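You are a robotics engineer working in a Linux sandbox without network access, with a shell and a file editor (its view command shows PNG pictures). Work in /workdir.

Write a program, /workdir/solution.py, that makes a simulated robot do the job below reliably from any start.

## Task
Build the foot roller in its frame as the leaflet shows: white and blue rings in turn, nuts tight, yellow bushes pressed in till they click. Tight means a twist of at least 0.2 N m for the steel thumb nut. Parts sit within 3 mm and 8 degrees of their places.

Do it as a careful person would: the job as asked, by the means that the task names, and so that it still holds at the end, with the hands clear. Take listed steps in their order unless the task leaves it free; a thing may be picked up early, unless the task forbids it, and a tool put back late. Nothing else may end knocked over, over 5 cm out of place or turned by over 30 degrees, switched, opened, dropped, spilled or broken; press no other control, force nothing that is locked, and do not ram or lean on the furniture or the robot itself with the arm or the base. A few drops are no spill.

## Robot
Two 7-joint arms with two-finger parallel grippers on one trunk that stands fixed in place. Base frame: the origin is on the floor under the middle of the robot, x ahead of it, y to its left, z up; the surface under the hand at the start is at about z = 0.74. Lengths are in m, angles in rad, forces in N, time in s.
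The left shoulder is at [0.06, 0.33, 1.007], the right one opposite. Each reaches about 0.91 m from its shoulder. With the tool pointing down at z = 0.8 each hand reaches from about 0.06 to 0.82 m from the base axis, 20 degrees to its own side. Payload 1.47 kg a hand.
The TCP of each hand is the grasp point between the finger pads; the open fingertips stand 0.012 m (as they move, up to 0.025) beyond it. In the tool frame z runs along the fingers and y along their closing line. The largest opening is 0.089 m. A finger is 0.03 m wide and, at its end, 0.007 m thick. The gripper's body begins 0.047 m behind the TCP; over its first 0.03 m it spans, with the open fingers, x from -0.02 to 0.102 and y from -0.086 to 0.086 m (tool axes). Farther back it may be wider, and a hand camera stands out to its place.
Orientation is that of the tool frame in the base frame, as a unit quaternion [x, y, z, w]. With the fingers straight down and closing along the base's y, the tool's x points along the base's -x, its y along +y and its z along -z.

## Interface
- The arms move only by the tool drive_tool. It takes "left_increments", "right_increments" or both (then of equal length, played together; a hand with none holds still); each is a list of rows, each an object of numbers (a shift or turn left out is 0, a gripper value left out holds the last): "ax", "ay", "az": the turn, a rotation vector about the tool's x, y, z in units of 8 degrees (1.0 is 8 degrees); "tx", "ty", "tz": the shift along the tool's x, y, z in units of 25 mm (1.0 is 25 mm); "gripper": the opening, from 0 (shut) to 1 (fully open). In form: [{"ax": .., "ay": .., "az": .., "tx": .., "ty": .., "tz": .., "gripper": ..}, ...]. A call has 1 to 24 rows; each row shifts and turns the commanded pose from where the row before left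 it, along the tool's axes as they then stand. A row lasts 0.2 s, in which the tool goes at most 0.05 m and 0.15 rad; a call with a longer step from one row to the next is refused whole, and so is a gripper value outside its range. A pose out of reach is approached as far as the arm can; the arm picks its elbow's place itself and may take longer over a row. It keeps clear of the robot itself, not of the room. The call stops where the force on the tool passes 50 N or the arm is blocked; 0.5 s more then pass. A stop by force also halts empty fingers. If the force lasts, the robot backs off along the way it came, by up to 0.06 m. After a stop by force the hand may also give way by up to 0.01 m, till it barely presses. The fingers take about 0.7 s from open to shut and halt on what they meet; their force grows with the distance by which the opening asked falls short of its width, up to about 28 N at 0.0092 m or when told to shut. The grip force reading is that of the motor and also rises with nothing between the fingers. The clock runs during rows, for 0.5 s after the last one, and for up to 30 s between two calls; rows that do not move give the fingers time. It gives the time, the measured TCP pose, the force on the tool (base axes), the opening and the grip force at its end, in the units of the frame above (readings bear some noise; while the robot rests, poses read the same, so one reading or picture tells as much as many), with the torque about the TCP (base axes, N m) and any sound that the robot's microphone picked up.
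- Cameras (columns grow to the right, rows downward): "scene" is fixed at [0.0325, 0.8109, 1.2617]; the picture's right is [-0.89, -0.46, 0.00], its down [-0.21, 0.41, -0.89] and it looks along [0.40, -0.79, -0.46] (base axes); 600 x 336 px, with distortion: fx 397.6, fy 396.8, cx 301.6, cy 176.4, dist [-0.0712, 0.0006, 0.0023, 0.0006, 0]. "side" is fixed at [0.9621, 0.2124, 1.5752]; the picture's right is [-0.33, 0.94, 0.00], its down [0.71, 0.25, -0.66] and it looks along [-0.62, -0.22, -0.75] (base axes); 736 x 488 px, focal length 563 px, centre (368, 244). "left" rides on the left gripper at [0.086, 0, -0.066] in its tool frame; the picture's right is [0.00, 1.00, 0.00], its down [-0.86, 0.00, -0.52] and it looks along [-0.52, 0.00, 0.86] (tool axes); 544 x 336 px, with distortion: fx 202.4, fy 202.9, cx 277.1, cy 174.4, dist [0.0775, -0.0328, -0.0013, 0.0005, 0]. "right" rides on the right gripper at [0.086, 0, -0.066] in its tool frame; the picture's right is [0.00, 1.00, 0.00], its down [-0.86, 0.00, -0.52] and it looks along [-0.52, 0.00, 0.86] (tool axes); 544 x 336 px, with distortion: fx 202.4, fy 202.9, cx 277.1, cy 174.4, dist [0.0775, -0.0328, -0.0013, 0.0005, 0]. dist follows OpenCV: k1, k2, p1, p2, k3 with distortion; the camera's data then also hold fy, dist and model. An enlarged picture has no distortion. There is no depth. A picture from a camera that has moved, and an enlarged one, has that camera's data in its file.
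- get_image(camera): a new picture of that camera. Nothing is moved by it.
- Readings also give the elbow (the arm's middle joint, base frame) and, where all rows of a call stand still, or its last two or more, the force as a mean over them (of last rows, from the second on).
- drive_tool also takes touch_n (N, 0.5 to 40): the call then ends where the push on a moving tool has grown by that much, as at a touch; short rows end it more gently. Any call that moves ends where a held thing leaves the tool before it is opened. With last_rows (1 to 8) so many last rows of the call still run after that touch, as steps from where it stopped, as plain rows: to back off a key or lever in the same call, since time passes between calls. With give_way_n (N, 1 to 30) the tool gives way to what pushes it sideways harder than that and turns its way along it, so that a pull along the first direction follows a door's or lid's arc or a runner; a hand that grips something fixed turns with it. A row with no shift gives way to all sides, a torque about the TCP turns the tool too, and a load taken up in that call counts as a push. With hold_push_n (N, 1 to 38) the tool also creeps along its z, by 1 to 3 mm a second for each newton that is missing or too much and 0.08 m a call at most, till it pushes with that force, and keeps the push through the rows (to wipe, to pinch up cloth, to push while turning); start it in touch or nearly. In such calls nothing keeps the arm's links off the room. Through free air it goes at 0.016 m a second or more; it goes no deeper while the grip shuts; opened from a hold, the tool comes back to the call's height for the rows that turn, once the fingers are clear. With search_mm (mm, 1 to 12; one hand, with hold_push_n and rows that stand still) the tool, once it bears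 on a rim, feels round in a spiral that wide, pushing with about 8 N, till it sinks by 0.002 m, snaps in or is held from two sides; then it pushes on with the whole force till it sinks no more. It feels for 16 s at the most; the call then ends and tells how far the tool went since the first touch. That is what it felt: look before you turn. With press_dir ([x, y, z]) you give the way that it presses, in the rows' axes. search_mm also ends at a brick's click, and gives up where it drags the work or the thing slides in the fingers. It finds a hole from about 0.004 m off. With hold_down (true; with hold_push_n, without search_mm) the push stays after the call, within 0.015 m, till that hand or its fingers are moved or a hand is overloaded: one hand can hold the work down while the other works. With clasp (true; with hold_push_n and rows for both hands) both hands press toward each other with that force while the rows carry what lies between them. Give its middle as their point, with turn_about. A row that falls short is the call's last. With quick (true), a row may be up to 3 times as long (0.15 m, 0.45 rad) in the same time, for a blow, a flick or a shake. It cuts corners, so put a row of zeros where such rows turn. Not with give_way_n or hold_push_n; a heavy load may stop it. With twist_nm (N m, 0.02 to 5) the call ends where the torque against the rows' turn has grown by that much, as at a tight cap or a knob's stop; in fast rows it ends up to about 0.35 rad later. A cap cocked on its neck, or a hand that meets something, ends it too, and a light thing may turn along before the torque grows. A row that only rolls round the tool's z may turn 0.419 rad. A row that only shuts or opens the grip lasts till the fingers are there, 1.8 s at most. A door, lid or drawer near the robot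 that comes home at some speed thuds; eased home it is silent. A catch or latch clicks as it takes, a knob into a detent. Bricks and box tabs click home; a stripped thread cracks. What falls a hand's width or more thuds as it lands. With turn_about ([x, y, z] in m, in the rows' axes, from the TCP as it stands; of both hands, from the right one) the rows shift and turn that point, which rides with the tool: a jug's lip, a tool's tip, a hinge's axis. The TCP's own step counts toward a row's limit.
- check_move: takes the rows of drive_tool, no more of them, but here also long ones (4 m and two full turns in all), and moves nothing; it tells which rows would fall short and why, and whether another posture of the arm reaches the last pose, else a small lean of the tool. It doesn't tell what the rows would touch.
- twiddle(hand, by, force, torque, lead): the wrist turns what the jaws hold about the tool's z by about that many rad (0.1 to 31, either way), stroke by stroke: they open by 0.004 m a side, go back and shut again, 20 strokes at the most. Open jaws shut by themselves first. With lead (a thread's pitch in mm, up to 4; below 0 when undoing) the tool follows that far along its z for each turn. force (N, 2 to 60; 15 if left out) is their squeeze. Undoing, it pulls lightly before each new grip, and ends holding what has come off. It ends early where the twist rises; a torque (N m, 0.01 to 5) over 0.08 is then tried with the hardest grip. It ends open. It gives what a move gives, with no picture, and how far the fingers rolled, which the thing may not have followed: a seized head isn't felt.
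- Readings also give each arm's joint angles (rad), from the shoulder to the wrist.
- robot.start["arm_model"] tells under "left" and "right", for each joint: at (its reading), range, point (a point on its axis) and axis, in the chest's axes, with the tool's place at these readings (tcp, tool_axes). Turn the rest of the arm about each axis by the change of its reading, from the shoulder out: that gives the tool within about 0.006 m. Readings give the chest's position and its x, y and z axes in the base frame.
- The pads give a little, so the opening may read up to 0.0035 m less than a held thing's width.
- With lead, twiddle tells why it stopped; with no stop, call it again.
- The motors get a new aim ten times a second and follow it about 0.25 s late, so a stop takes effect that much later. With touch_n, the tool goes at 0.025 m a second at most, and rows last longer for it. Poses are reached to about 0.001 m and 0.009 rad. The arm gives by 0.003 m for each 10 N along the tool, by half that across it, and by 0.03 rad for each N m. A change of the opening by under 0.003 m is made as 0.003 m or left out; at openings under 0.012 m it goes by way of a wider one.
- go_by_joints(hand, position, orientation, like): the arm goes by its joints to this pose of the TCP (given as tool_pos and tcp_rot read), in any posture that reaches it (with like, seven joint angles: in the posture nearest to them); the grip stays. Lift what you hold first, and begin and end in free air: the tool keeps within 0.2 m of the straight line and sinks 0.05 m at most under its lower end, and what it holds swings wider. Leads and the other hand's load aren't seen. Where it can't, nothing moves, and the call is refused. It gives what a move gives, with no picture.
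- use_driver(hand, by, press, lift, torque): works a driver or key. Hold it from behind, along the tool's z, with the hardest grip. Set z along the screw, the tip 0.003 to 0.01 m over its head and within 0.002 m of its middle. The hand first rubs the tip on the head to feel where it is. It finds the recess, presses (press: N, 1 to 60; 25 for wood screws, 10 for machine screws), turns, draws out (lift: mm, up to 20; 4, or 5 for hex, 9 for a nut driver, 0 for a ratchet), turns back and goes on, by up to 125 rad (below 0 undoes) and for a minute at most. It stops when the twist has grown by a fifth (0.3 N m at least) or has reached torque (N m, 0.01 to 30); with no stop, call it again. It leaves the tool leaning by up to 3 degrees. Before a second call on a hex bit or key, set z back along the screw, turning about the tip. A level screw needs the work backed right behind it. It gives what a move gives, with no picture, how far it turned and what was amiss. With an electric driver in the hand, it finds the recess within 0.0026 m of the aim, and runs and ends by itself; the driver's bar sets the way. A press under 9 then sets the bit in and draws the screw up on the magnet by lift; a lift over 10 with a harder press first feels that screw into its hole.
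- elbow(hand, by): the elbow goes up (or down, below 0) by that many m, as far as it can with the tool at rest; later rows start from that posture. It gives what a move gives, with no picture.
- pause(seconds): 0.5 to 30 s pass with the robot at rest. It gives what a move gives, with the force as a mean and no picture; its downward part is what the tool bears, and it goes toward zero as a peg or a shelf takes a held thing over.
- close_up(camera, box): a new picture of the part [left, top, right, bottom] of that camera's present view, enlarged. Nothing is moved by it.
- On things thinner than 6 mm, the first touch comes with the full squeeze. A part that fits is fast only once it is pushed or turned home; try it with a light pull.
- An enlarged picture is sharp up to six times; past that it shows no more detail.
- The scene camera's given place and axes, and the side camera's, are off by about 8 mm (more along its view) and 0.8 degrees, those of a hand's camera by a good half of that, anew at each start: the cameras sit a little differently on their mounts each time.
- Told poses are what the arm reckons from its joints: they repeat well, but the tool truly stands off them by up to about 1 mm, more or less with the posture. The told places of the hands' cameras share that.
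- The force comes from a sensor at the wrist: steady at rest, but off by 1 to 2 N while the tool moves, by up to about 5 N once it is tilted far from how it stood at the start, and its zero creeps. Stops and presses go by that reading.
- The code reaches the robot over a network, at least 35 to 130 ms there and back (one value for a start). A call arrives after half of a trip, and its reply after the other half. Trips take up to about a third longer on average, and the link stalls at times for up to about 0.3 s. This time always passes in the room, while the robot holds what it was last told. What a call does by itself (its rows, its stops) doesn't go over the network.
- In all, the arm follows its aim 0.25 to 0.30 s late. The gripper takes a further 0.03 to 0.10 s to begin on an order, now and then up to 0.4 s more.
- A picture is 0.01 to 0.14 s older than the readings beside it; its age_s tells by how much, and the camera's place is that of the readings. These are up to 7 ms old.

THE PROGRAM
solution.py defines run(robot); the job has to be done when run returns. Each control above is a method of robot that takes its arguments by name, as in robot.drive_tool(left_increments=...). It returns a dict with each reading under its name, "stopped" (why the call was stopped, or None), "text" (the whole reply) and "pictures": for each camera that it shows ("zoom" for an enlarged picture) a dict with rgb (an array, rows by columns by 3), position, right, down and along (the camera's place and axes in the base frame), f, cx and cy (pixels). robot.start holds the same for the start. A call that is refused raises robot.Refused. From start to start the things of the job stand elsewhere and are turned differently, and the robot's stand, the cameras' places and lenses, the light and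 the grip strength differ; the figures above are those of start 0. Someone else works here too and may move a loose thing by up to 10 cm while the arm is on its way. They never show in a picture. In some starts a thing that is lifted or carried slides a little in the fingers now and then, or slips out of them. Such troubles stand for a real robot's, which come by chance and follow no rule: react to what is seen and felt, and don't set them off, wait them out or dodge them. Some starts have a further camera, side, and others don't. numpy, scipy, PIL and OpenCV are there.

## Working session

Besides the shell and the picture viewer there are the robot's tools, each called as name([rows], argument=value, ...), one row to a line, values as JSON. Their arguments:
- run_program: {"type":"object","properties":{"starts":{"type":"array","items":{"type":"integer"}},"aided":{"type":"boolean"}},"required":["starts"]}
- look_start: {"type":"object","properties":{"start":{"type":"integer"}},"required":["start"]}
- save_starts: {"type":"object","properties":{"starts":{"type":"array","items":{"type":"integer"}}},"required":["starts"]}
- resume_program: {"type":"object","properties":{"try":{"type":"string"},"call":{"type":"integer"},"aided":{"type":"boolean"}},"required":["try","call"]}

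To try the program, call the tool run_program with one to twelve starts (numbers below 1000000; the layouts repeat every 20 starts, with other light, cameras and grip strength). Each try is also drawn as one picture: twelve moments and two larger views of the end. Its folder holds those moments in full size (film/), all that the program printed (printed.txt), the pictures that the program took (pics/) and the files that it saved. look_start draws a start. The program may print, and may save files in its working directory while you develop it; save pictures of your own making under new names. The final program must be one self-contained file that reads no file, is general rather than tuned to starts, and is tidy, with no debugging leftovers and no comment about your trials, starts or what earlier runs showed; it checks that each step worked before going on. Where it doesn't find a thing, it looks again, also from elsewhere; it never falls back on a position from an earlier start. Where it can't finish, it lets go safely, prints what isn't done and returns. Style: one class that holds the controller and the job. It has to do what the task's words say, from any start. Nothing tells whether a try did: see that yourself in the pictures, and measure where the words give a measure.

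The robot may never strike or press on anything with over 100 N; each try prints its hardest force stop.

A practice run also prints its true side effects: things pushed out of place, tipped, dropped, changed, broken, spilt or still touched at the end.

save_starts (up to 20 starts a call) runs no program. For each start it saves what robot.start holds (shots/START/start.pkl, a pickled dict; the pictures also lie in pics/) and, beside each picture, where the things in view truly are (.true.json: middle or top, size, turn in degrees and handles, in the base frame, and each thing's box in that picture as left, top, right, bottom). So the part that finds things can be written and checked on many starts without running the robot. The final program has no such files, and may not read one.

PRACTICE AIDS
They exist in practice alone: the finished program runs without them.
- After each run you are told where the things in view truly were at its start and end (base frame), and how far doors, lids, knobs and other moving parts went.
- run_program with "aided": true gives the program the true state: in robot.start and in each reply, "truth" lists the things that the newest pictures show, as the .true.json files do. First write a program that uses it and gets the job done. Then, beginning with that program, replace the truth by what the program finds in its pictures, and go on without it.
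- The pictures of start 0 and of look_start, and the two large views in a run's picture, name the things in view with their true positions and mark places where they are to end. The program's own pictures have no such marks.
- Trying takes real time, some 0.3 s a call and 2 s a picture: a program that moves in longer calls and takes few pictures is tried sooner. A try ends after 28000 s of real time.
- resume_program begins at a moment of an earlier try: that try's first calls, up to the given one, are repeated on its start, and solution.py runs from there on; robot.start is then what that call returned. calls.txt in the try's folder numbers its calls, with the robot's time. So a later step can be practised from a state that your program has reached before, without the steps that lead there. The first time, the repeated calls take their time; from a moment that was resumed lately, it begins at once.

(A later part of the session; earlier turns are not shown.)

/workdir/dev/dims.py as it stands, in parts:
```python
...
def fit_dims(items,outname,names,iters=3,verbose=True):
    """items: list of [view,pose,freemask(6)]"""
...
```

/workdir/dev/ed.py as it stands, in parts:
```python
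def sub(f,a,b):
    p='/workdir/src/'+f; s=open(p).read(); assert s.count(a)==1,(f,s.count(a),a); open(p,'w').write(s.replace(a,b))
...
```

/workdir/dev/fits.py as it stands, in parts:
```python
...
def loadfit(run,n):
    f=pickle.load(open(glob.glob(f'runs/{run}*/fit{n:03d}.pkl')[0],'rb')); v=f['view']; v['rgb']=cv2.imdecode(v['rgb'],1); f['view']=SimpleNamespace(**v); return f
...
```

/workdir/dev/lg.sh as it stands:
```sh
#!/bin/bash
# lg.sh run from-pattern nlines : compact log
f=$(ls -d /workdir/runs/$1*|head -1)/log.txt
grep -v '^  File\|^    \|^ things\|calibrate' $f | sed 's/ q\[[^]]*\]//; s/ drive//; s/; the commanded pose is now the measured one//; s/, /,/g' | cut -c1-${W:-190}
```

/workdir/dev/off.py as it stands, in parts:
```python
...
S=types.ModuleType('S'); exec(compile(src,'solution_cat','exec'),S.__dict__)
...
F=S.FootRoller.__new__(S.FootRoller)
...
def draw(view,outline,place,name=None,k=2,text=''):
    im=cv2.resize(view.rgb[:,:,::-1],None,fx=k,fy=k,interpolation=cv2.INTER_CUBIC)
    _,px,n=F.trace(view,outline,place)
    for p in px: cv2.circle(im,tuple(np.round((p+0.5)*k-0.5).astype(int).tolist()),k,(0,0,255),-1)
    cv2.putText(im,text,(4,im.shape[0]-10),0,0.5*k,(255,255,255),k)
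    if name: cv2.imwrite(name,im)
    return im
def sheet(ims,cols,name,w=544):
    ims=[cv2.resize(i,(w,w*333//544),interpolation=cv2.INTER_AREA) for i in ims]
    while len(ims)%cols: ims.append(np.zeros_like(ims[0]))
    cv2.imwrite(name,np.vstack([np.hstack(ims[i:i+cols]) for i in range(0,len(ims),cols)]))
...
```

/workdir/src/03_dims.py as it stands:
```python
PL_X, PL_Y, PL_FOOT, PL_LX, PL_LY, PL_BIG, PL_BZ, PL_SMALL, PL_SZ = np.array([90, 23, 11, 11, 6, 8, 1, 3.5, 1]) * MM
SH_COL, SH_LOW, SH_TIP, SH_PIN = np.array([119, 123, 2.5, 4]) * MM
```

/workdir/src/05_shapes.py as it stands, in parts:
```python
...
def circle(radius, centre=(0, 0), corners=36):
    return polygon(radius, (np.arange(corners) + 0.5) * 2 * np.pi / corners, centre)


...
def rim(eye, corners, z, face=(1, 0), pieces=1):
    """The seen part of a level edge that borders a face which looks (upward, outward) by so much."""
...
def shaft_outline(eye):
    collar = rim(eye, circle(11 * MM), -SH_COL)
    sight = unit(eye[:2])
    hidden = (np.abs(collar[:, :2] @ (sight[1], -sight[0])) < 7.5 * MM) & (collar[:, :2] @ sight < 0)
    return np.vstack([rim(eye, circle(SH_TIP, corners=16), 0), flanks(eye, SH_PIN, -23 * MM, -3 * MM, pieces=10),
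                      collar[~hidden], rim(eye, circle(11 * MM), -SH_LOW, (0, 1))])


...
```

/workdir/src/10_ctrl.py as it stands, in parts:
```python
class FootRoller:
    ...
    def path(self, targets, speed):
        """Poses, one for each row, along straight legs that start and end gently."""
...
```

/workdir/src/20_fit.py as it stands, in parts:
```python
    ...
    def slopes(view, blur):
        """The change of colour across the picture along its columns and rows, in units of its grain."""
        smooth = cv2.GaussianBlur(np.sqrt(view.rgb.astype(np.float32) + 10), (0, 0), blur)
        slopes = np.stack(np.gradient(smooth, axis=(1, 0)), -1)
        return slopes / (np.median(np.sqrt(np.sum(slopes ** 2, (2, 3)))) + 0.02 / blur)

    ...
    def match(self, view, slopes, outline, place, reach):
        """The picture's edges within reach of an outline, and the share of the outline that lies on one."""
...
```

View /workdir/dev/leaf.png

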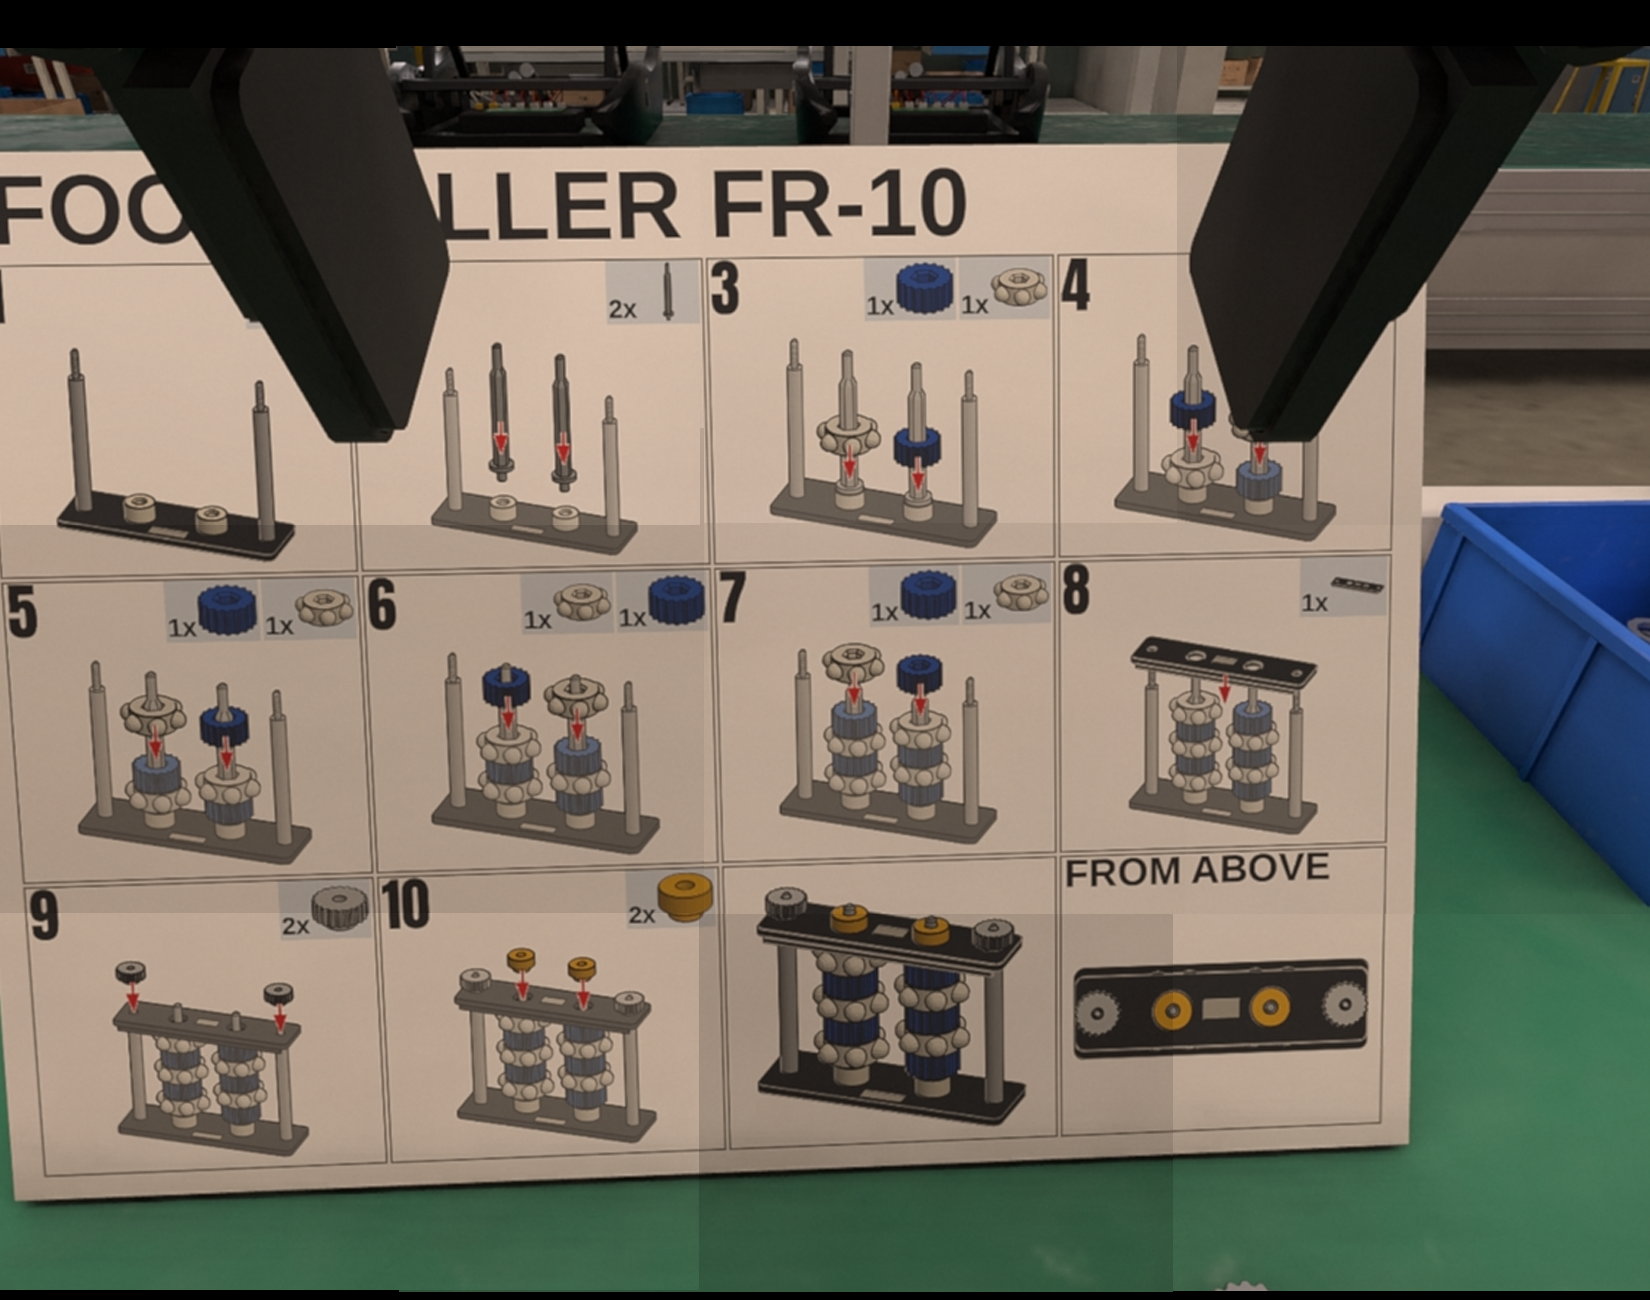

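```bash
cd /workdir && cat dev/off.py dev/fits.py dev/dims.py; grep -n "plate\|shaft" runs/011_start*/log.txt runs/010_start0/log.txt | grep fit | cut -c1-170
```

```text
import sys,glob,types,pickle,numpy as np,cv2,time
src=''.join(open(f).read() for f in sorted(glob.glob('/workdir/src/*.py')))
S=types.ModuleType('S'); exec(compile(src,'solution_cat','exec'),S.__dict__)
globals().update({k:v for k,v in S.__dict__.items() if not k.startswith('__')})
F=S.FootRoller.__new__(S.FootRoller)
np.set_printoptions(suppress=True,linewidth=170,precision=3)
def draw(view,outline,place,name=None,k=2,text=''):
    im=cv2.resize(view.rgb[:,:,::-1],None,fx=k,fy=k,interpolation=cv2.INTER_CUBIC)
    _,px,n=F.trace(view,outline,place)
    for p in px: cv2.circle(im,tuple(np.round((p+0.5)*k-0.5).astype(int).tolist()),k,(0,0,255),-1)
    cv2.putText(im,text,(4,im.shape[0]-10),0,0.5*k,(255,255,255),k)
    if name: cv2.imwrite(name,im)
    return im
def sheet(ims,cols,name,w=544):
    ims=[cv2.resize(i,(w,w*333//544),interpolation=cv2.INTER_AREA) for i in ims]
    while len(ims)%cols: ims.append(np.zeros_like(ims[0]))
    cv2.imwrite(name,np.vstack([np.hstack(ims[i:i+cols]) for i in range(0,len(ims),cols)]))
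def six(m): return np.r_[m[:3,3]*1000,S.turn_of(m)/S.DEG]
from off import *
def loadfit(run,n):
    f=pickle.load(open(glob.glob(f'runs/{run}*/fit{n:03d}.pkl')[0],'rb')); v=f['view']; v['rgb']=cv2.imdecode(v['rgb'],1); f['view']=SimpleNamespace(**v); return f
if __name__=='__main__':
    run=sys.argv[1]; ims=[]; redo='redo' in sys.argv
    for n in [int(a) for a in sys.argv[2:] if a.isdigit()]:
        f=loadfit(run,n); o=getattr(S,f['outline'])
        if redo:
            r=F.fit(f['view'],o,f['guess'],*f['args'],**f['kw']); f['pose']=r.pose; f['share']=r.share; print(n,round(r.share,2),six(np.linalg.inv(f['guess'])@r.pose))
        im=draw(f['view'],o,f['pose'])[::-1,::-1].copy(); cv2.putText(im,f"{n} {f['who']} {f['share']:.2f}",(5,40),0,1.2,(0,255,255),2); ims.append(im)
    sheet(ims,min(3,len(ims)),'dev/t1.png')
from off import *
from scipy.spatial import cKDTree
def fit_dims(items,outname,names,iters=3,verbose=True):
    """items: list of [view,pose,freemask(6)]"""
    outline=getattr(S,outname)
    for it in range(iters):
        E=[]
        for v,p,fr in items:
            m=F.match(v,F.slopes(v,1.0),outline,p,(0.7 if it==0 else 0.45)*MM)
            px=F.project(v,carry(p,m.points)); E.append((px+(m.levels-(px*m.normals).sum(1))[:,None]*m.normals,m.normals))
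        d0=np.array([getattr(S,n) for n in names])/MM
        def one(i,y):
            v,p,fr=items[i]; c=np.zeros(6); c[fr]=y; q=p@pose(c[:3]*MM,c[3:]*0.03)
            _,px,n=F.trace(v,outline,q); e,en=E[i]
            j=cKDTree(np.c_[px,n*10]).query(np.c_[e,en*10])[1]
            return ((px[j]-e)*n[j]).sum(1)/F.scale(v,p)/MM,q
        ofs=np.cumsum([len(names)]+[np.sum(it_[2]) for it_ in items])
        def res(x):
            for n,a in zip(names,x): setattr(S,n,a*MM)
            return np.concatenate([one(i,x[ofs[i]:ofs[i+1]])[0] for i in range(len(items))]+[0.1*(x[:len(names)]-d0)])
        x=np.r_[d0,np.zeros(ofs[-1]-ofs[0])]
        for g in range(3):
            r=res(x); J=np.zeros((len(r),len(x))); rows=np.cumsum([0]+[len(e[0]) for e in E])
            for k in range(len(names)):
                y=x.copy(); y[k]+=1e-3; J[:,k]=np.clip((res(y)-r)/1e-3,-3,3)
            res(x)
            for i in range(len(items)):
                for k in range(ofs[i],ofs[i+1]):
                    y=x.copy(); y[k]+=1e-3; J[rows[i]:rows[i+1],k]=np.clip((one(i,y[ofs[i]:ofs[i+1]])[0]-r[rows[i]:rows[i+1]])/1e-3,-3,3)
            w=1/np.sqrt(1+(r/0.08)**2)
            x=x-np.linalg.solve((J*w[:,None]).T@J+1e-3*np.eye(len(x)),(J*w[:,None]).T@r)
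        r=res(x)
        for i in range(len(items)): items[i][1]=one(i,x[ofs[i]:ofs[i+1]])[1]
    print(outname,{n:round(getattr(S,n)/MM,2) for n in names},'med',np.median(abs(r)).round(3))
runs/011_start2/log.txt:51: fit17 locate_shaft shaft 0.89 d[-5.7, 2.9, 0.1, 0.0, 0.0, 0.0] at[325.1, 35.3, 883.1]
runs/011_start2/log.txt:54: fit18 take shaft 0.95 d[0.1, 0.2, -0.3, 0.0, 0.0, 0.0] at[324.9, 35.3, 882.8]
runs/011_start2/log.txt:60: fit19 check_held shaft 0.84 d[0.6, 0.7, -0.6, -0.2, 0.5, 0.0] at[453.9, 31.7, 949.8]
runs/011_start2/log.txt:65: fit20 confirm shaft 0.78 d[0.6, 0.2, -0.2, 0.0, 0.0, 0.0] at[454.9, 31.2, 890.6]
runs/011_start2/log.txt:69: fit21 locate_shaft shaft 0.87 d[-5.2, 2.6, 1.8, 0.0, 0.0, 0.0] at[325.4, -34.2, 884.8]
runs/011_start2/log.txt:72: fit22 take shaft 0.97 d[-0.1, -0.1, 0.1, 0.0, 0.0, 0.0] at[325.3, -34.1, 884.8]
runs/011_start2/log.txt:78: fit23 check_held shaft 0.85 d[4.0, 0.0, 1.1, 0.0, 2.0, 0.0] at[455.5, -32.9, 952.6]
runs/011_start2/log.txt:80: fit24 check_held shaft 0.83 d[0.8, 0.0, 0.4, -0.0, 0.4, 0.0] at[455.9, -29.7, 952.4]
runs/011_start5/log.txt:51: fit17 locate_shaft shaft 0.85 d[-9.5, 1.3, -1.7, 0.0, 0.0, 0.0] at[324.7, 85.5, 881.3]
runs/011_start5/log.txt:54: fit18 take shaft 0.95 d[-0.7, -0.0, 0.8, 0.0, 0.0, 0.0] at[324.8, 84.8, 882.1]
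runs/011_start5/log.txt:60: fit19 check_held shaft 0.31 d[-5.6, -0.5, 0.4, -1.7, -2.2, -0.0] at[456.1, 74.3, 949.2]
runs/011_start5/log.txt:61: fit20 check_held shaft 0.59 d[11.6, 0.9, -37.7, -0.4, 12.1, -0.0] at[454.6, 91.6, 911.2]
runs/011_start5/log.txt:63: fit21 check_held shaft 0.37 d[-1.0, -0.1, -2.6, 0.2, -1.7, -0.0] at[454.9, 78.6, 947.1]
runs/011_start5/log.txt:64: fit22 check_held shaft 0.78 d[-10.2, -0.4, 1.7, 0.3, -11.2, -0.0] at[455.2, 69.4, 951.4]
runs/011_start5/log.txt:66: fit23 check_held shaft 0.81 d[-0.6, -0.0, 0.4, 0.1, -0.2, 0.0] at[454.9, 78.7, 949.7]
runs/011_start5/log.txt:71: fit24 confirm shaft 0.92 d[-0.2, -0.5, 0.5, 0.0, 0.0, -0.0] at[455.2, 79.8, 890.0]
runs/011_start5/log.txt:75: fit25 locate_shaft shaft 0.51 d[-10.0, 1.8, -3.3, 0.0, 0.0, 0.0] at[324.2, 15.0, 879.7]
runs/011_start5/log.txt:78: fit26 take shaft 0.96 d[0.3, 0.1, 3.0, 0.0, 0.0, 0.0] at[324.3, 14.7, 882.7]
runs/011_start5/log.txt:84: fit27 check_held shaft 0.78 d[-0.2, -0.3, 3.4, -0.0, 0.5, 0.0] at[453.7, 19.6, 954.5]
runs/011_start5/log.txt:89: fit28 confirm shaft 0.86 d[0.4, -0.3, -0.3, 0.0, 0.0, -0.0] at[453.9, 19.4, 891.0]
runs/011_start5/log.txt:289: fit69 locate plate 0.87 d[-0.9, 2.0, -1.7, 0.0, 0.0, 0.2] at[338.0, 354.9, 749.3]
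runs/011_start5/log.txt:292: fit70 take plate 0.78 d[-0.1, -0.3, 0.4, 0.0, 0.0, -0.0] at[338.3, 354.8, 749.6]
runs/011_start5/log.txt:297: fit71 check_held plate 0.61 d[-0.8, 0.4, 1.4, 0.1, 0.3, 0.2] at[338.9, 354.2, 785.8]
runs/011_start5/log.txt:301: fit72 check_held plate 0.69 d[0.9, 0.1, -1.0, 0.0, -0.4, -0.3] at[454.2, 49.8, 901.3]
runs/011_start5/log.txt:306: fit73 confirm plate 0.65 d[0.4, 0.9, -0.4, 0.0, 0.0, 0.0] at[455.5, 49.7, 873.2]
runs/010_start0/log.txt:51: fit17 locate_shaft shaft 0.92 d[1.5, 1.1, -0.6, 0.0, 0.0, 0.0] at[274.9, -15.5, 882.4]
runs/010_start0/log.txt:54: fit18 take shaft 0.96 d[0.0, 0.2, -0.1, 0.0, 0.0, 0.0] at[274.7, -15.5, 882.3]
runs/010_start0/log.txt:60: fit19 check_held shaft 0.86 d[0.3, -0.5, -0.8, 0.0, 0.0, 0.0] at[404.0, -19.8, 949.2]
runs/010_start0/log.txt:65: fit20 confirm shaft 0.78 d[-0.6, 0.3, 0.6, 0.0, 0.0, 0.0] at[404.1, -20.6, 890.4]
runs/010_start0/log.txt:69: fit21 locate_shaft shaft 0.89 d[3.1, 1.2, 0.8, 0.0, 0.0, 0.0] at[274.8, -83.9, 883.8]
runs/010_start0/log.txt:72: fit22 take shaft 0.96 d[-0.0, 0.2, 0.1, 0.0, 0.0, 0.0] at[275.0, -83.9, 883.9]
runs/010_start0/log.txt:78: fit23 check_held shaft 0.80 d[1.6, 0.4, -0.4, -0.0, 0.3, -0.0] at[404.9, -80.0, 951.5]
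runs/010_start0/log.txt:80: fit24 check_held shaft 0.85 d[0.4, 0.0, -0.2, 0.0, 0.3, 0.0] at[404.8, -77.9, 952.0]
runs/010_start0/log.txt:85: fit25 confirm shaft 0.80 d[-0.2, -0.2, -0.1, 0.0, 0.0, 0.0] at[404.8, -78.5, 891.6]
```

```bash
cd /workdir && cat > dev/t_sh.py <<'EOF'
from fits import *
ims=[]
for run,n in (('011_start5',19),('011_start5',23),('011_start2',23),('011_start2',19)):
    f=loadfit(run,n); im=draw(f['view'],S.shaft_outline,f['pose'],k=2); print(f['view'].rgb.shape, f['view'].focal)
    ims.append(im)
sheet(ims,2,'dev/t1.png',w=900)
EOF
cd dev && cd .. && python3 -c "
import sys; sys.path.insert(0,'dev'); exec(open('dev/t_sh.py').read())"
```

```text
(333, 544, 3) [263.5 263.5]
(333, 544, 3) [410.4 410.4]
(333, 544, 3) [294.6 294.6]
(333, 544, 3) [303.5 303.5]
```

View /workdir/dev/t1.png

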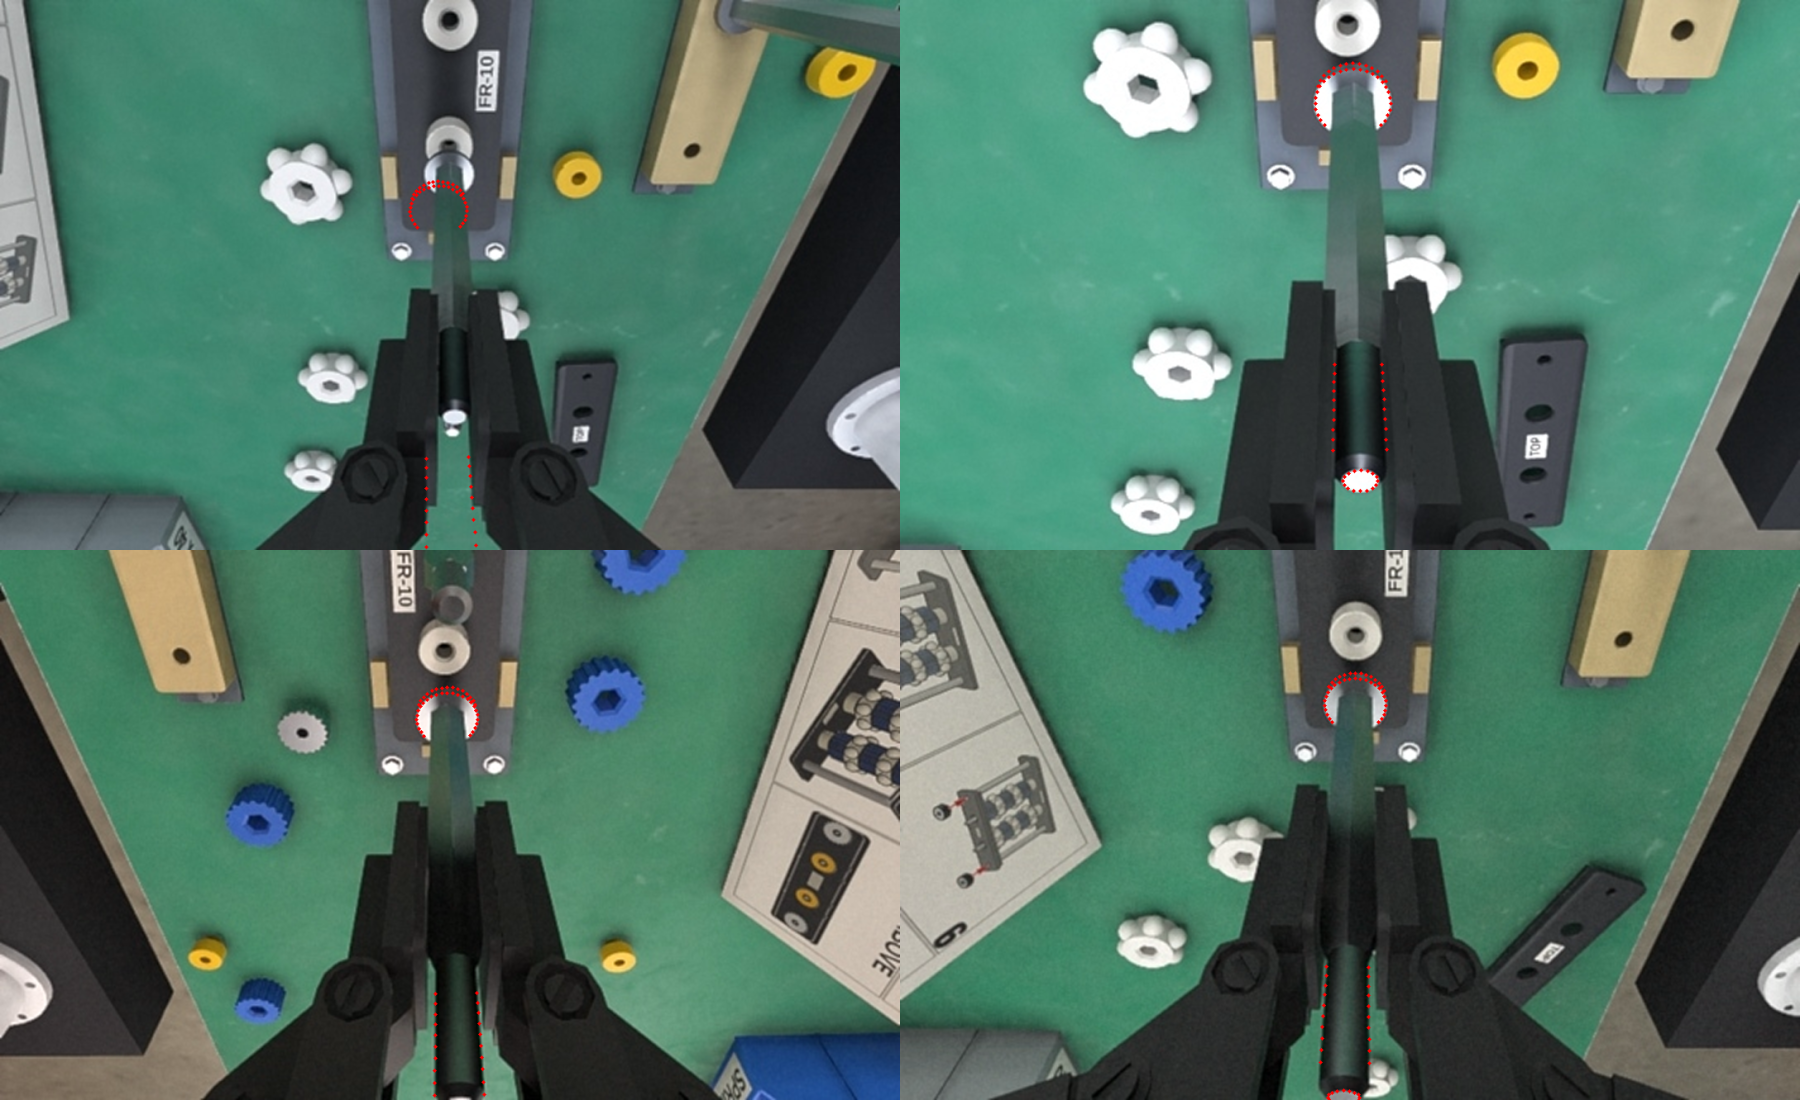

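```bash
cd /workdir && W=200 dev/lg.sh 011_start5 | sed -n '/ADD_SHAFT \[1\]/,/ADD_RING/p' | head -48; ls runs/011_start5 | grep -v fit | head; ls runs/011_start5/pics | head -5;  ls runs/011_start5/pics | wc -l
```

```text
ADD_SHAFT [1] call 47
  #48 l t96 r18  p[326.0,94.8,940.4] F[0.1,-0.1,0.0] M[0.02,0.01,0.0] g88.8 
 fit17 locate_shaft shaft 0.85 d[-9.5,1.3,-1.7,0.0,0.0,0.0] at[324.7,85.5,881.3]
 plan left yaw90 lean0 room12 direct True
  #50 l t98 r4  p[324.4,85.4,928.1] F[0.4,0.3,-0.3] M[-0.04,0.05,0.01] g23.6 
 fit18 take shaft 0.95 d[-0.7,-0.0,0.8,0.0,0.0,0.0] at[324.8,84.8,882.1]
  #52 l t99 r1  p[324.7,85.4,911.9] F[0.0,-0.2,-0.3] M[0.03,0.0,0.01] g23.6 
  #53 l t103 r18 {'touch_n': 6} p[324.7,84.9,848.5] F[0.3,-0.1,0.0] M[0.01,0.04,0.01] g23.6 
  #54 l t104 r1  p[324.7,85.1,848.4] F[0.3,0.0,-0.2] M[0.01,0.04,0.01] g12.0 
  #55 l t106 r6  p[324.6,85.2,883.6] F[0.3,-0.3,-1.3] M[0.04,0.03,0.0] g8.0 
  #56 l t110 r13  p[455.0,80.4,915.9] F[0.1,0.2,-1.6] M[-0.02,0.0,0.01] g8.0 
 fit19 check_held shaft 0.31 d[-5.6,-0.5,0.4,-1.7,-2.2,-0.0] at[456.1,74.3,949.2]
 fit20 check_held shaft 0.59 d[11.6,0.9,-37.7,-0.4,12.1,-0.0] at[454.6,91.6,911.2]
  #58 l t113 r6  p[455.4,67.6,951.9] F[-0.1,-0.6,-1.3] M[0.08,-0.03,-0.01] g8.0 
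 fit21 check_held shaft 0.37 d[-1.0,-0.1,-2.6,0.2,-1.7,-0.0] at[454.9,78.6,947.1]
 fit22 check_held shaft 0.78 d[-10.2,-0.4,1.7,0.3,-11.2,-0.0] at[455.2,69.4,951.4]
  #60 l t117 r6  p[454.7,77.4,950.2] F[-0.1,-0.2,-1.5] M[0.03,-0.03,0.0] g8.0 
 fit23 check_held shaft 0.81 d[-0.6,-0.0,0.4,0.1,-0.2,0.0] at[454.9,78.7,949.7]
  #62 l t118 r3  p[455.4,78.7,950.1] F[0.1,0.1,-1.4] M[-0.01,0.0,0.0] g8.0 
  #63 l t123 r18 {'touch_n': 6} p[455.1,78.2,890.0] F[-0.3,0.3,0.3] M[-0.03,0.0,-0.01] g8.0 stopped in row 18 (left hand): the force on the tool changed by as much as was asked; the commanded pose now
  #64 l t124 r1  p[455.1,78.1,890.0] F[0.0,0.3,-0.1] M[-0.03,-0.01,0.0] g23.6 
  #65 l t126 r6  p[455.8,78.1,970.0] F[0.2,-0.1,-0.2] M[0.03,0.02,0.0] g23.6 
 fit24 confirm shaft 0.92 d[-0.2,-0.5,0.5,0.0,0.0,-0.0] at[455.2,79.8,890.0]
ADD_SHAFT [-1] call 66
  #67 l t129 r14  p[329.2,519.9,1030.9] F[0.2,-0.4,-0.4] M[0.05,0.02,0.0] g23.6 
  #68 r t134 r18  p[326.5,24.9,939.0] F[-0.1,-0.2,0.3] M[0.03,-0.01,0.0] g88.8 
 fit25 locate_shaft shaft 0.51 d[-10.0,1.8,-3.3,0.0,0.0,0.0] at[324.2,15.0,879.7]
 plan right yaw-90 lean0 room30 direct True
  #70 r t136 r5  p[324.4,15.1,926.6] F[-0.2,0.0,0.7] M[0.0,-0.03,0.01] g23.6 
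 fit26 take shaft 0.96 d[0.3,0.1,3.0,0.0,0.0,0.0] at[324.3,14.7,882.7]
  #72 r t137 r1  p[324.8,14.4,910.2] F[-0.1,0.4,0.0] M[-0.04,-0.02,-0.01] g23.6 
  #73 r t141 r18 {'touch_n': 6} p[324.2,14.4,846.4] F[0.0,0.2,0.2] M[-0.03,-0.01,0.0] g23.6 
  #74 r t142 r1  p[324.3,14.5,846.6] F[0.0,0.2,0.4] M[0.01,-0.01,0.0] g12.0 
  #75 r t144 r6  p[325.0,14.4,881.5] F[0.0,0.1,-1.4] M[-0.03,0.0,0.0] g12.0 
  #76 r t147 r13  p[454.0,20.2,917.7] F[0.1,0.4,-1.2] M[-0.06,0.02,0.0] g12.0 
 fit27 check_held shaft 0.78 d[-0.2,-0.3,3.4,-0.0,0.5,0.0] at[453.7,19.6,954.5]
  #78 r t149 r3  p[454.7,19.1,914.8] F[-0.1,0.2,-0.7] M[-0.02,-0.01,0.0] g12.0 
  #79 r t153 r18 {'touch_n': 6} p[455.1,19.0,854.6] F[-0.7,0.1,3.5] M[-0.11,-0.05,0.0] g12.0 
  #80 r t154 r1  p[455.0,19.0,854.6] F[-0.3,0.3,0.5] M[-0.04,-0.04,0.0] g24.4 
  #81 r t156 r6  p[454.5,18.9,932.1] F[-0.2,0.1,-0.2] M[-0.01,-0.03,-0.01] g24.4 
 fit28 confirm shaft 0.86 d[0.4,-0.3,-0.3,0.0,0.0,-0.0] at[453.9,19.4,891.0]
ADD_RING ['blue ring',-1,0] call 82
calls.txt
film
film.png
log.txt
pics
printed.txt
solution.py
000_left.json
000_left.png
000_right.json
000_right.png
000_scene.json
378
```

```bash
cd /workdir && cat runs/*/log.txt | grep -a '^  #' | sed 's/.*q\[[^]]*\]//; s/[0-9.]\+/N/g' | sort | uniq -c | sort -rn | cut -c1-330 | head -20; for r in 008 009; do W=150 dev/lg.sh $r | grep -a -A14 -m1 "ADD_SHAFT"; done
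```

```text
    492  
     33  right joints allow a turn about the tool's z of: [N, -N]
     24  left joints allow a turn about the tool's z of: [N, -N]
      4  stopped in row N (right hand): the force on the tool changed by as much as was asked; the commanded pose now lies on the row's line, as far along as the tool got
      4  stopped in row N (left hand): the force on the tool changed by as much as was asked; the commanded pose now lies on the row's line, as far along as the tool got
      4  fingers rolled: N | strokes: N
      1  left joints allow a turn about the tool's z of: [N, -N] | stopped in row N (left hand): the force on the tool changed by as much as was asked; the commanded pose now lies on the row's line, as far along as the tool got
      1  heard: thud | stopped in row N (right hand): the held thing left the tool; the commanded pose is now the measured one
      1  heard: snap | stopped in row N (left hand): the force on the tool changed by as much as was asked; the commanded pose now lies on the row's line, as far along as the tool got
ADD_SHAFT [1] call 47
  #48 l t93 r17  p[275.7,-17.0,939.2] F[-0.2,0.1,0.1] M[-0.01,-0.04,0.0] g88.8 left joints allow a turn about the tool's z of: [3.316,-3.491]
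 fit17 locate_shaft shaft 0.92 d[1.7,1.5,-0.8,0.0,0.0,0.0] at[274.5,-15.3,882.2]
 plan left yaw90 lean0 room13 direct True
  #50 l t95 r5  p[274.7,-15.0,928.2] F[-0.2,0.1,0.1] M[-0.02,-0.04,0.0] g23.7 left joints allow a turn about the tool's z of: [3.316,-3.491]
 fit18 take shaft 0.95 d[-0.3,0.1,0.1,0.0,0.0,0.0] at[274.3,-15.5,882.3]
  #52 l t96 r1  p[274.2,-15.5,912.7] F[0.0,0.2,0.2] M[-0.04,-0.01,0.0] g23.7 left joints allow a turn about the tool's z of: [3.316,-3.491]
  #53 l t100 r18 {'touch_n': 6} p[274.2,-15.7,849.2] F[-0.3,0.0,0.3] M[-0.01,-0.04,0.0] g23.7 left joints allow a turn about the tool's z of: [3.316,-
  #54 l t101 r1  p[274.6,-15.6,849.2] F[0.9,0.2,0.3] M[-0.01,-0.1,0.0] g12.0 left joints allow a turn about the tool's z of: [3.316,-3.491]
  #55 l t103 r6  p[274.5,-15.4,894.0] F[-0.1,0.0,-1.1] M[0.01,-0.02,-0.02] g12.0 left joints allow a turn about the tool's z of: [3.316,-3.491]
  #56 l t105 r9  p[404.1,-20.7,876.7] F[0.0,-0.1,-1.0] M[0.0,0.0,0.0] g12.0 left joints allow a turn about the tool's z of: [2.967,-3.665]
 fit19 check_held shaft 0.90 d[0.6,0.0,-0.9,-0.3,0.1,-0.0] at[403.4,-19.9,908.9]
  #58 l t107 r3  p[404.2,-20.8,877.4] F[0.0,-0.1,-0.9] M[0.01,0.0,0.0] g12.0 left joints allow a turn about the tool's z of: [2.967,-3.665]
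  #59 l t109 r8 {'touch_n': 6} p[404.7,-20.7,857.5] F[0.2,0.3,0.4] M[0.05,-0.02,0.0] g12.0 left joints allow a turn about the tool's z of: [2.967,-3.6
  #60 l t110 r1  p[404.7,-20.7,857.5] F[-0.1,0.1,0.3] M[-0.01,-0.01,0.0] g24.3 left joints allow a turn about the tool's z of: [2.967,-3.665]
```

```bash
cd /workdir && cat > dev/t_dims3.py <<'EOF'
import sys; sys.path.insert(0,'/workdir/dev')
from fits import *
from dims import fit_dims
items=[]
for run,ns in (('011_start5',(17,18,23,24,26,27,28)),('011_start2',(17,18,19,20,21,22)),('010_start0',(17,18,19,20,21,22,23,25))):
    for n in ns:
        f=loadfit(run,n); p=f['pose']
        items.append([f['view'],p,np.array([1,1,1,0,0,0],bool)])
        if f['who']=='check_held' and False: items.pop()
fit_dims(items,'shaft_outline',['SH_COL','SH_LOW','SH_TIP','SH_PIN'])
print([round(F.match(v,F.slopes(v,1.0),S.shaft_outline,p,0.4*MM).share,2) for v,p,_ in items])
print(np.array([p[:3,3]*1000 for v,p,_ in items]).round(1).T)
items=[]
for n in (69,70,71,72,73):
    f=loadfit('011_start5',n); items.append([f['view'],f['pose'],np.array([1,1,1,0,0,1],bool)])
fit_dims(items,'plate_outline','PL_X PL_Y PL_FOOT PL_LX PL_LY PL_BIG PL_BZ PL_SMALL PL_SZ'.split(),iters=4)
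print([round(F.match(v,F.slopes(v,1.0),S.plate_outline,p,0.4*MM).share,2) for v,p,_ in items])
print(np.array([p[:3,3]*1000 for v,p,_ in items]).round(1).T)
sheet([draw(v,S.plate_outline,p,k=2) for v,p,_ in items[:1]+items[2:]],2,'dev/t1.png',w=900)
EOF
python3 dev/t_dims3.py
```

```text
shaft_outline {'SH_COL': np.float64(117.89), 'SH_LOW': np.float64(122.07), 'SH_TIP': np.float64(2.58), 'SH_PIN': np.float64(3.9)} med 0.042
[np.float64(0.89), np.float64(0.97), np.float64(0.86), np.float64(0.95), np.float64(0.96), np.float64(0.73), np.float64(0.87), np.float64(0.87), np.float64(0.95), np.float64(0.82), np.float64(0.79), np.float64(0.89), np.float64(0.97), np.float64(0.92), np.float64(0.97), np.float64(0.83), np.float64(0.78), np.float64(0.92), np.float64(0.97), np.float64(0.8), np.float64(0.83)]
[[324.8 324.8 455.  455.2 324.4 453.7 453.9 325.1 324.9 453.8 454.9 325.4 325.3 274.9 274.6 403.9 404.2 274.9 275.  405.  404.7]
 [ 84.7  84.2  78.   79.3  15.3  20.6  19.9  34.7  34.8  30.9  30.6 -33.6 -33.5 -16.1 -16.1 -20.5 -21.2 -83.1 -83.3 -79.1 -77.9]
 [882.4 882.7 950.1 890.8 883.5 954.8 891.6 883.8 883.5 950.1 891.3 885.7 885.6 883.2 883.  949.5 891.1 885.  884.6 951.9 892.3]]
plate_outline {'PL_X': np.float64(89.45), 'PL_Y': np.float64(22.84), 'PL_FOOT': np.float64(9.63), 'PL_LX': np.float64(11.16), 'PL_LY': np.float64(6.14), 'PL_BIG': np.float64(8.35), 'PL_BZ': np.float64(1.15), 'PL_SMALL': np.float64(3.52), 'PL_SZ': np.float64(1.34)} med 0.093
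[np.float64(0.77), np.float64(0.82), np.float64(0.7), np.float64(0.73), np.float64(0.69)]
[[338.7 338.4 339.  454.1 455.5]
 [355.  354.6 354.1  49.7  49.7]
 [750.9 750.1 786.  901.6 873.7]]
```

View /workdir/dev/t1.png

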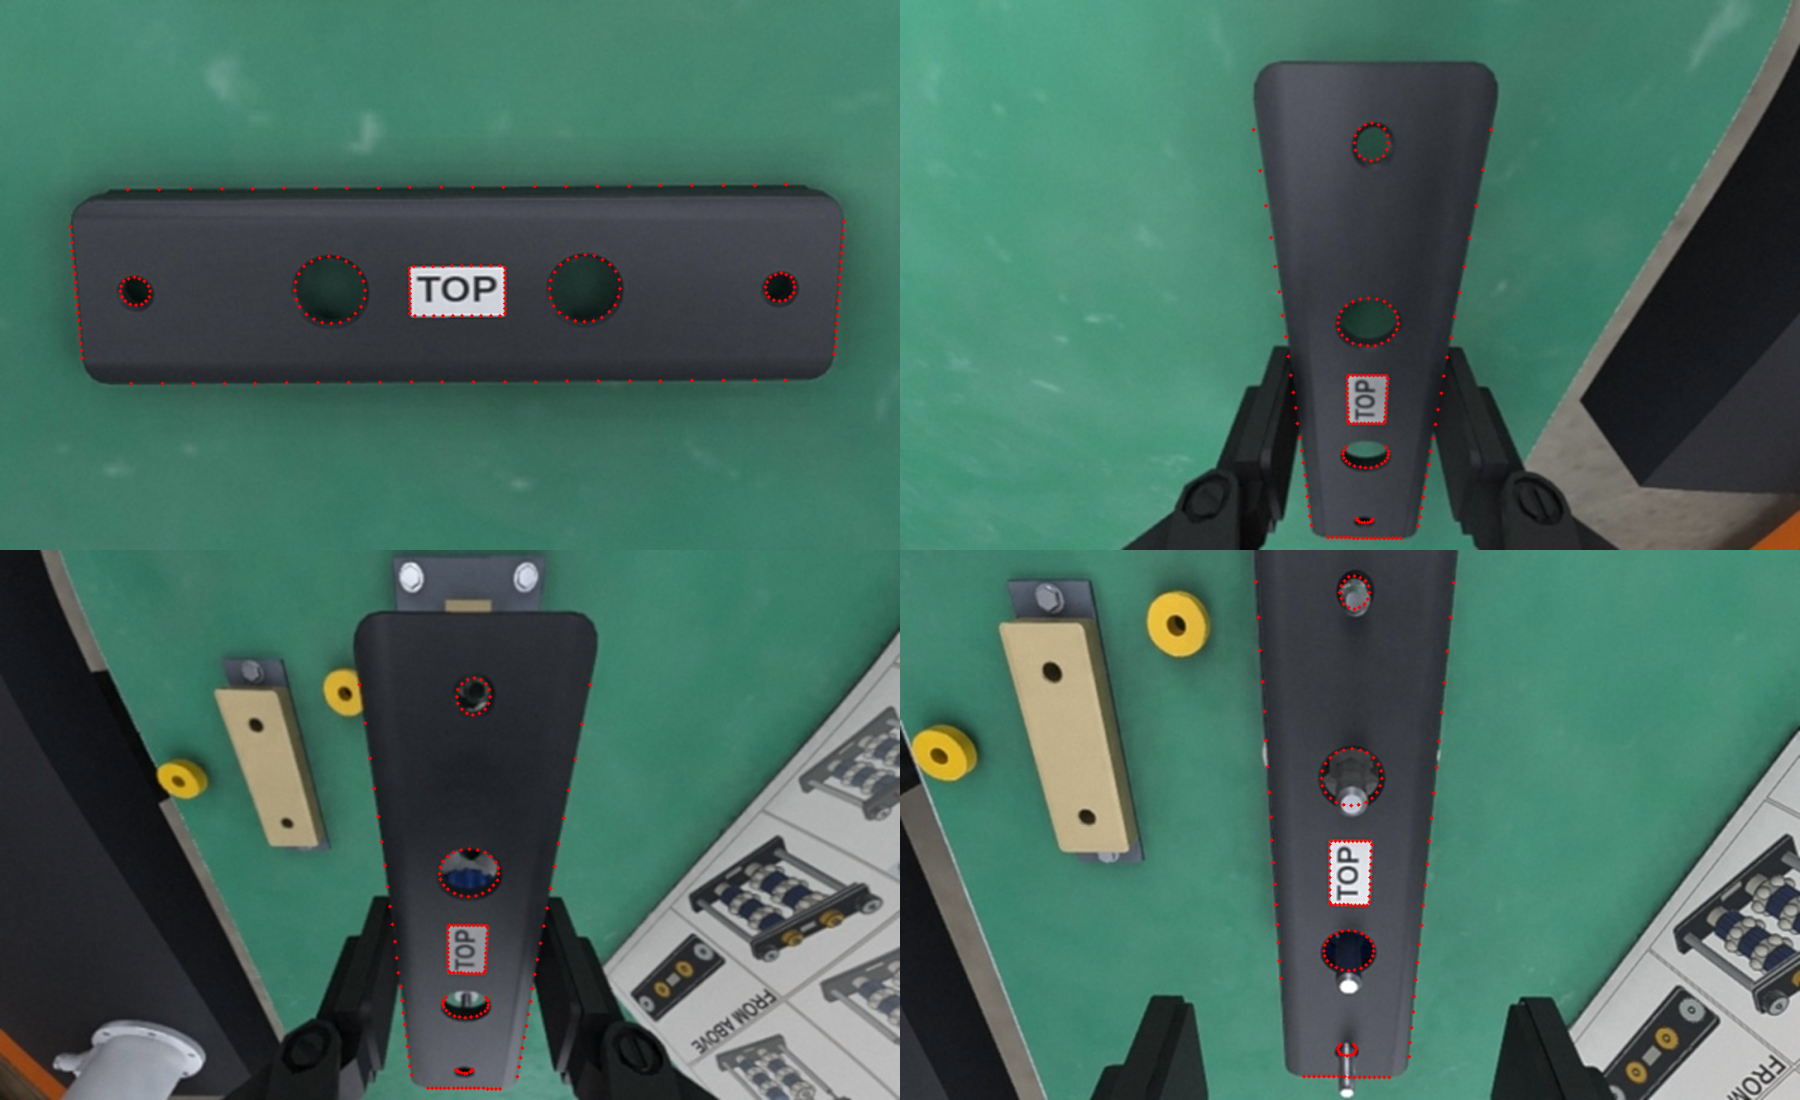

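```bash
cd /workdir && python3 - <<'EOF'
import sys; sys.path.insert(0,'/workdir/dev')
from ed import *
sub('src/05_shapes.py','collar = rim(eye, circle(11 * MM), -SH_COL)','collar = rim(eye, circle(SH_R), -SH_COL)')
sub('src/05_shapes.py','rim(eye, circle(11 * MM), -SH_LOW, (0, 1))','rim(eye, circle(SH_R), -SH_LOW, (0, 1))')
open('src/03_dims.py','a').write('SH_R = 11 * MM\n')
EOF
sed -i "s/\['SH_COL','SH_LOW','SH_TIP','SH_PIN'\]/['SH_R','SH_LOW','SH_TIP','SH_PIN']/; /^items=\[\]$/{x;s/^/x/;/xx/{x;Q};x}" dev/t_dims3.py; python3 dev/t_dims3.py | sed 's/np.float64//g'; cat dev/ed.py
```

```text
def sub(f,a,b):
    p='/workdir/src/'+f; s=open(p).read(); assert s.count(a)==1,(f,s.count(a),a); open(p,'w').write(s.replace(a,b))
def cut(f,start,end,new=''):
    p='/workdir/src/'+f; s=open(p).read(); i=s.index(start); j=s.index(end,i+1) if end else len(s); open(p,'w').write(s[:i]+new+s[j:])Traceback (most recent call last):
  File "<stdin>", line 3, in <module>
  File "/workdir/dev/ed.py", line 2, in sub
    p='/workdir/src/'+f; s=open(p).read(); assert s.count(a)==1,(f,s.count(a),a); open(p,'w').write(s.replace(a,b))
                           ~~~~^^^
FileNotFoundError: [Errno 2] No such file or directory: '/workdir/src/src/05_shapes.py'
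Traceback (most recent call last):
  File "/workdir/dev/t_dims3.py", line 10, in <module>
    fit_dims(items,'shaft_outline',['SH_R','SH_LOW','SH_TIP','SH_PIN'])
    ~~~~~~~~^^^^^^^^^^^^^^^^^^^^^^^^^^^^^^^^^^^^^^^^^^^^^^^^^^^^^^^^^^^
  File "/workdir/dev/dims.py", line 11, in fit_dims
    d0=np.array([getattr(S,n) for n in names])/MM
                 ~~~~~~~^^^^^
AttributeError: module 'S' has no attribute 'SH_R'
```

```bash
cd /workdir && python3 - <<'EOF'
import sys; sys.path.insert(0,'/workdir/dev')
from ed import *
sub('05_shapes.py','collar = rim(eye, circle(11 * MM), -SH_COL)','collar = rim(eye, circle(SH_R), -SH_COL)')
sub('05_shapes.py','rim(eye, circle(11 * MM), -SH_LOW, (0, 1))','rim(eye, circle(SH_R), -SH_LOW, (0, 1))')
open('src/03_dims.py','a').write('SH_R = 11 * MM\n')
EOF
python3 dev/t_dims3.py | sed 's/np.float64//g'
```

```text
shaft_outline {'SH_R': (11.1), 'SH_LOW': (123.22), 'SH_TIP': (2.6), 'SH_PIN': (3.94)} med 0.043
[(0.89), (0.96), (0.86), (0.95), (0.96), (0.73), (0.89), (0.87), (0.95), (0.82), (0.78), (0.91), (0.95), (0.92), (0.96), (0.83), (0.79), (0.92), (0.97), (0.8), (0.83)]
[[324.7 324.8 454.9 455.1 324.3 453.7 453.9 325.1 324.9 453.9 454.9 325.4 325.3 274.9 274.7 404.  404.2 274.9 275.  404.9 404.7]
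 [ 85.4  85.   78.9  80.1  14.5  19.9  19.1  35.5  35.6  31.8  31.4 -34.4 -34.4 -15.2 -15.2 -19.6 -20.3 -83.9 -84.1 -80.  -78.7]
 [881.3 881.7 949.6 889.5 882.6 954.7 890.7 882.6 882.4 949.8 890.2 884.5 884.5 882.  881.9 949.1 890.  883.8 883.5 951.6 891.3]]
```

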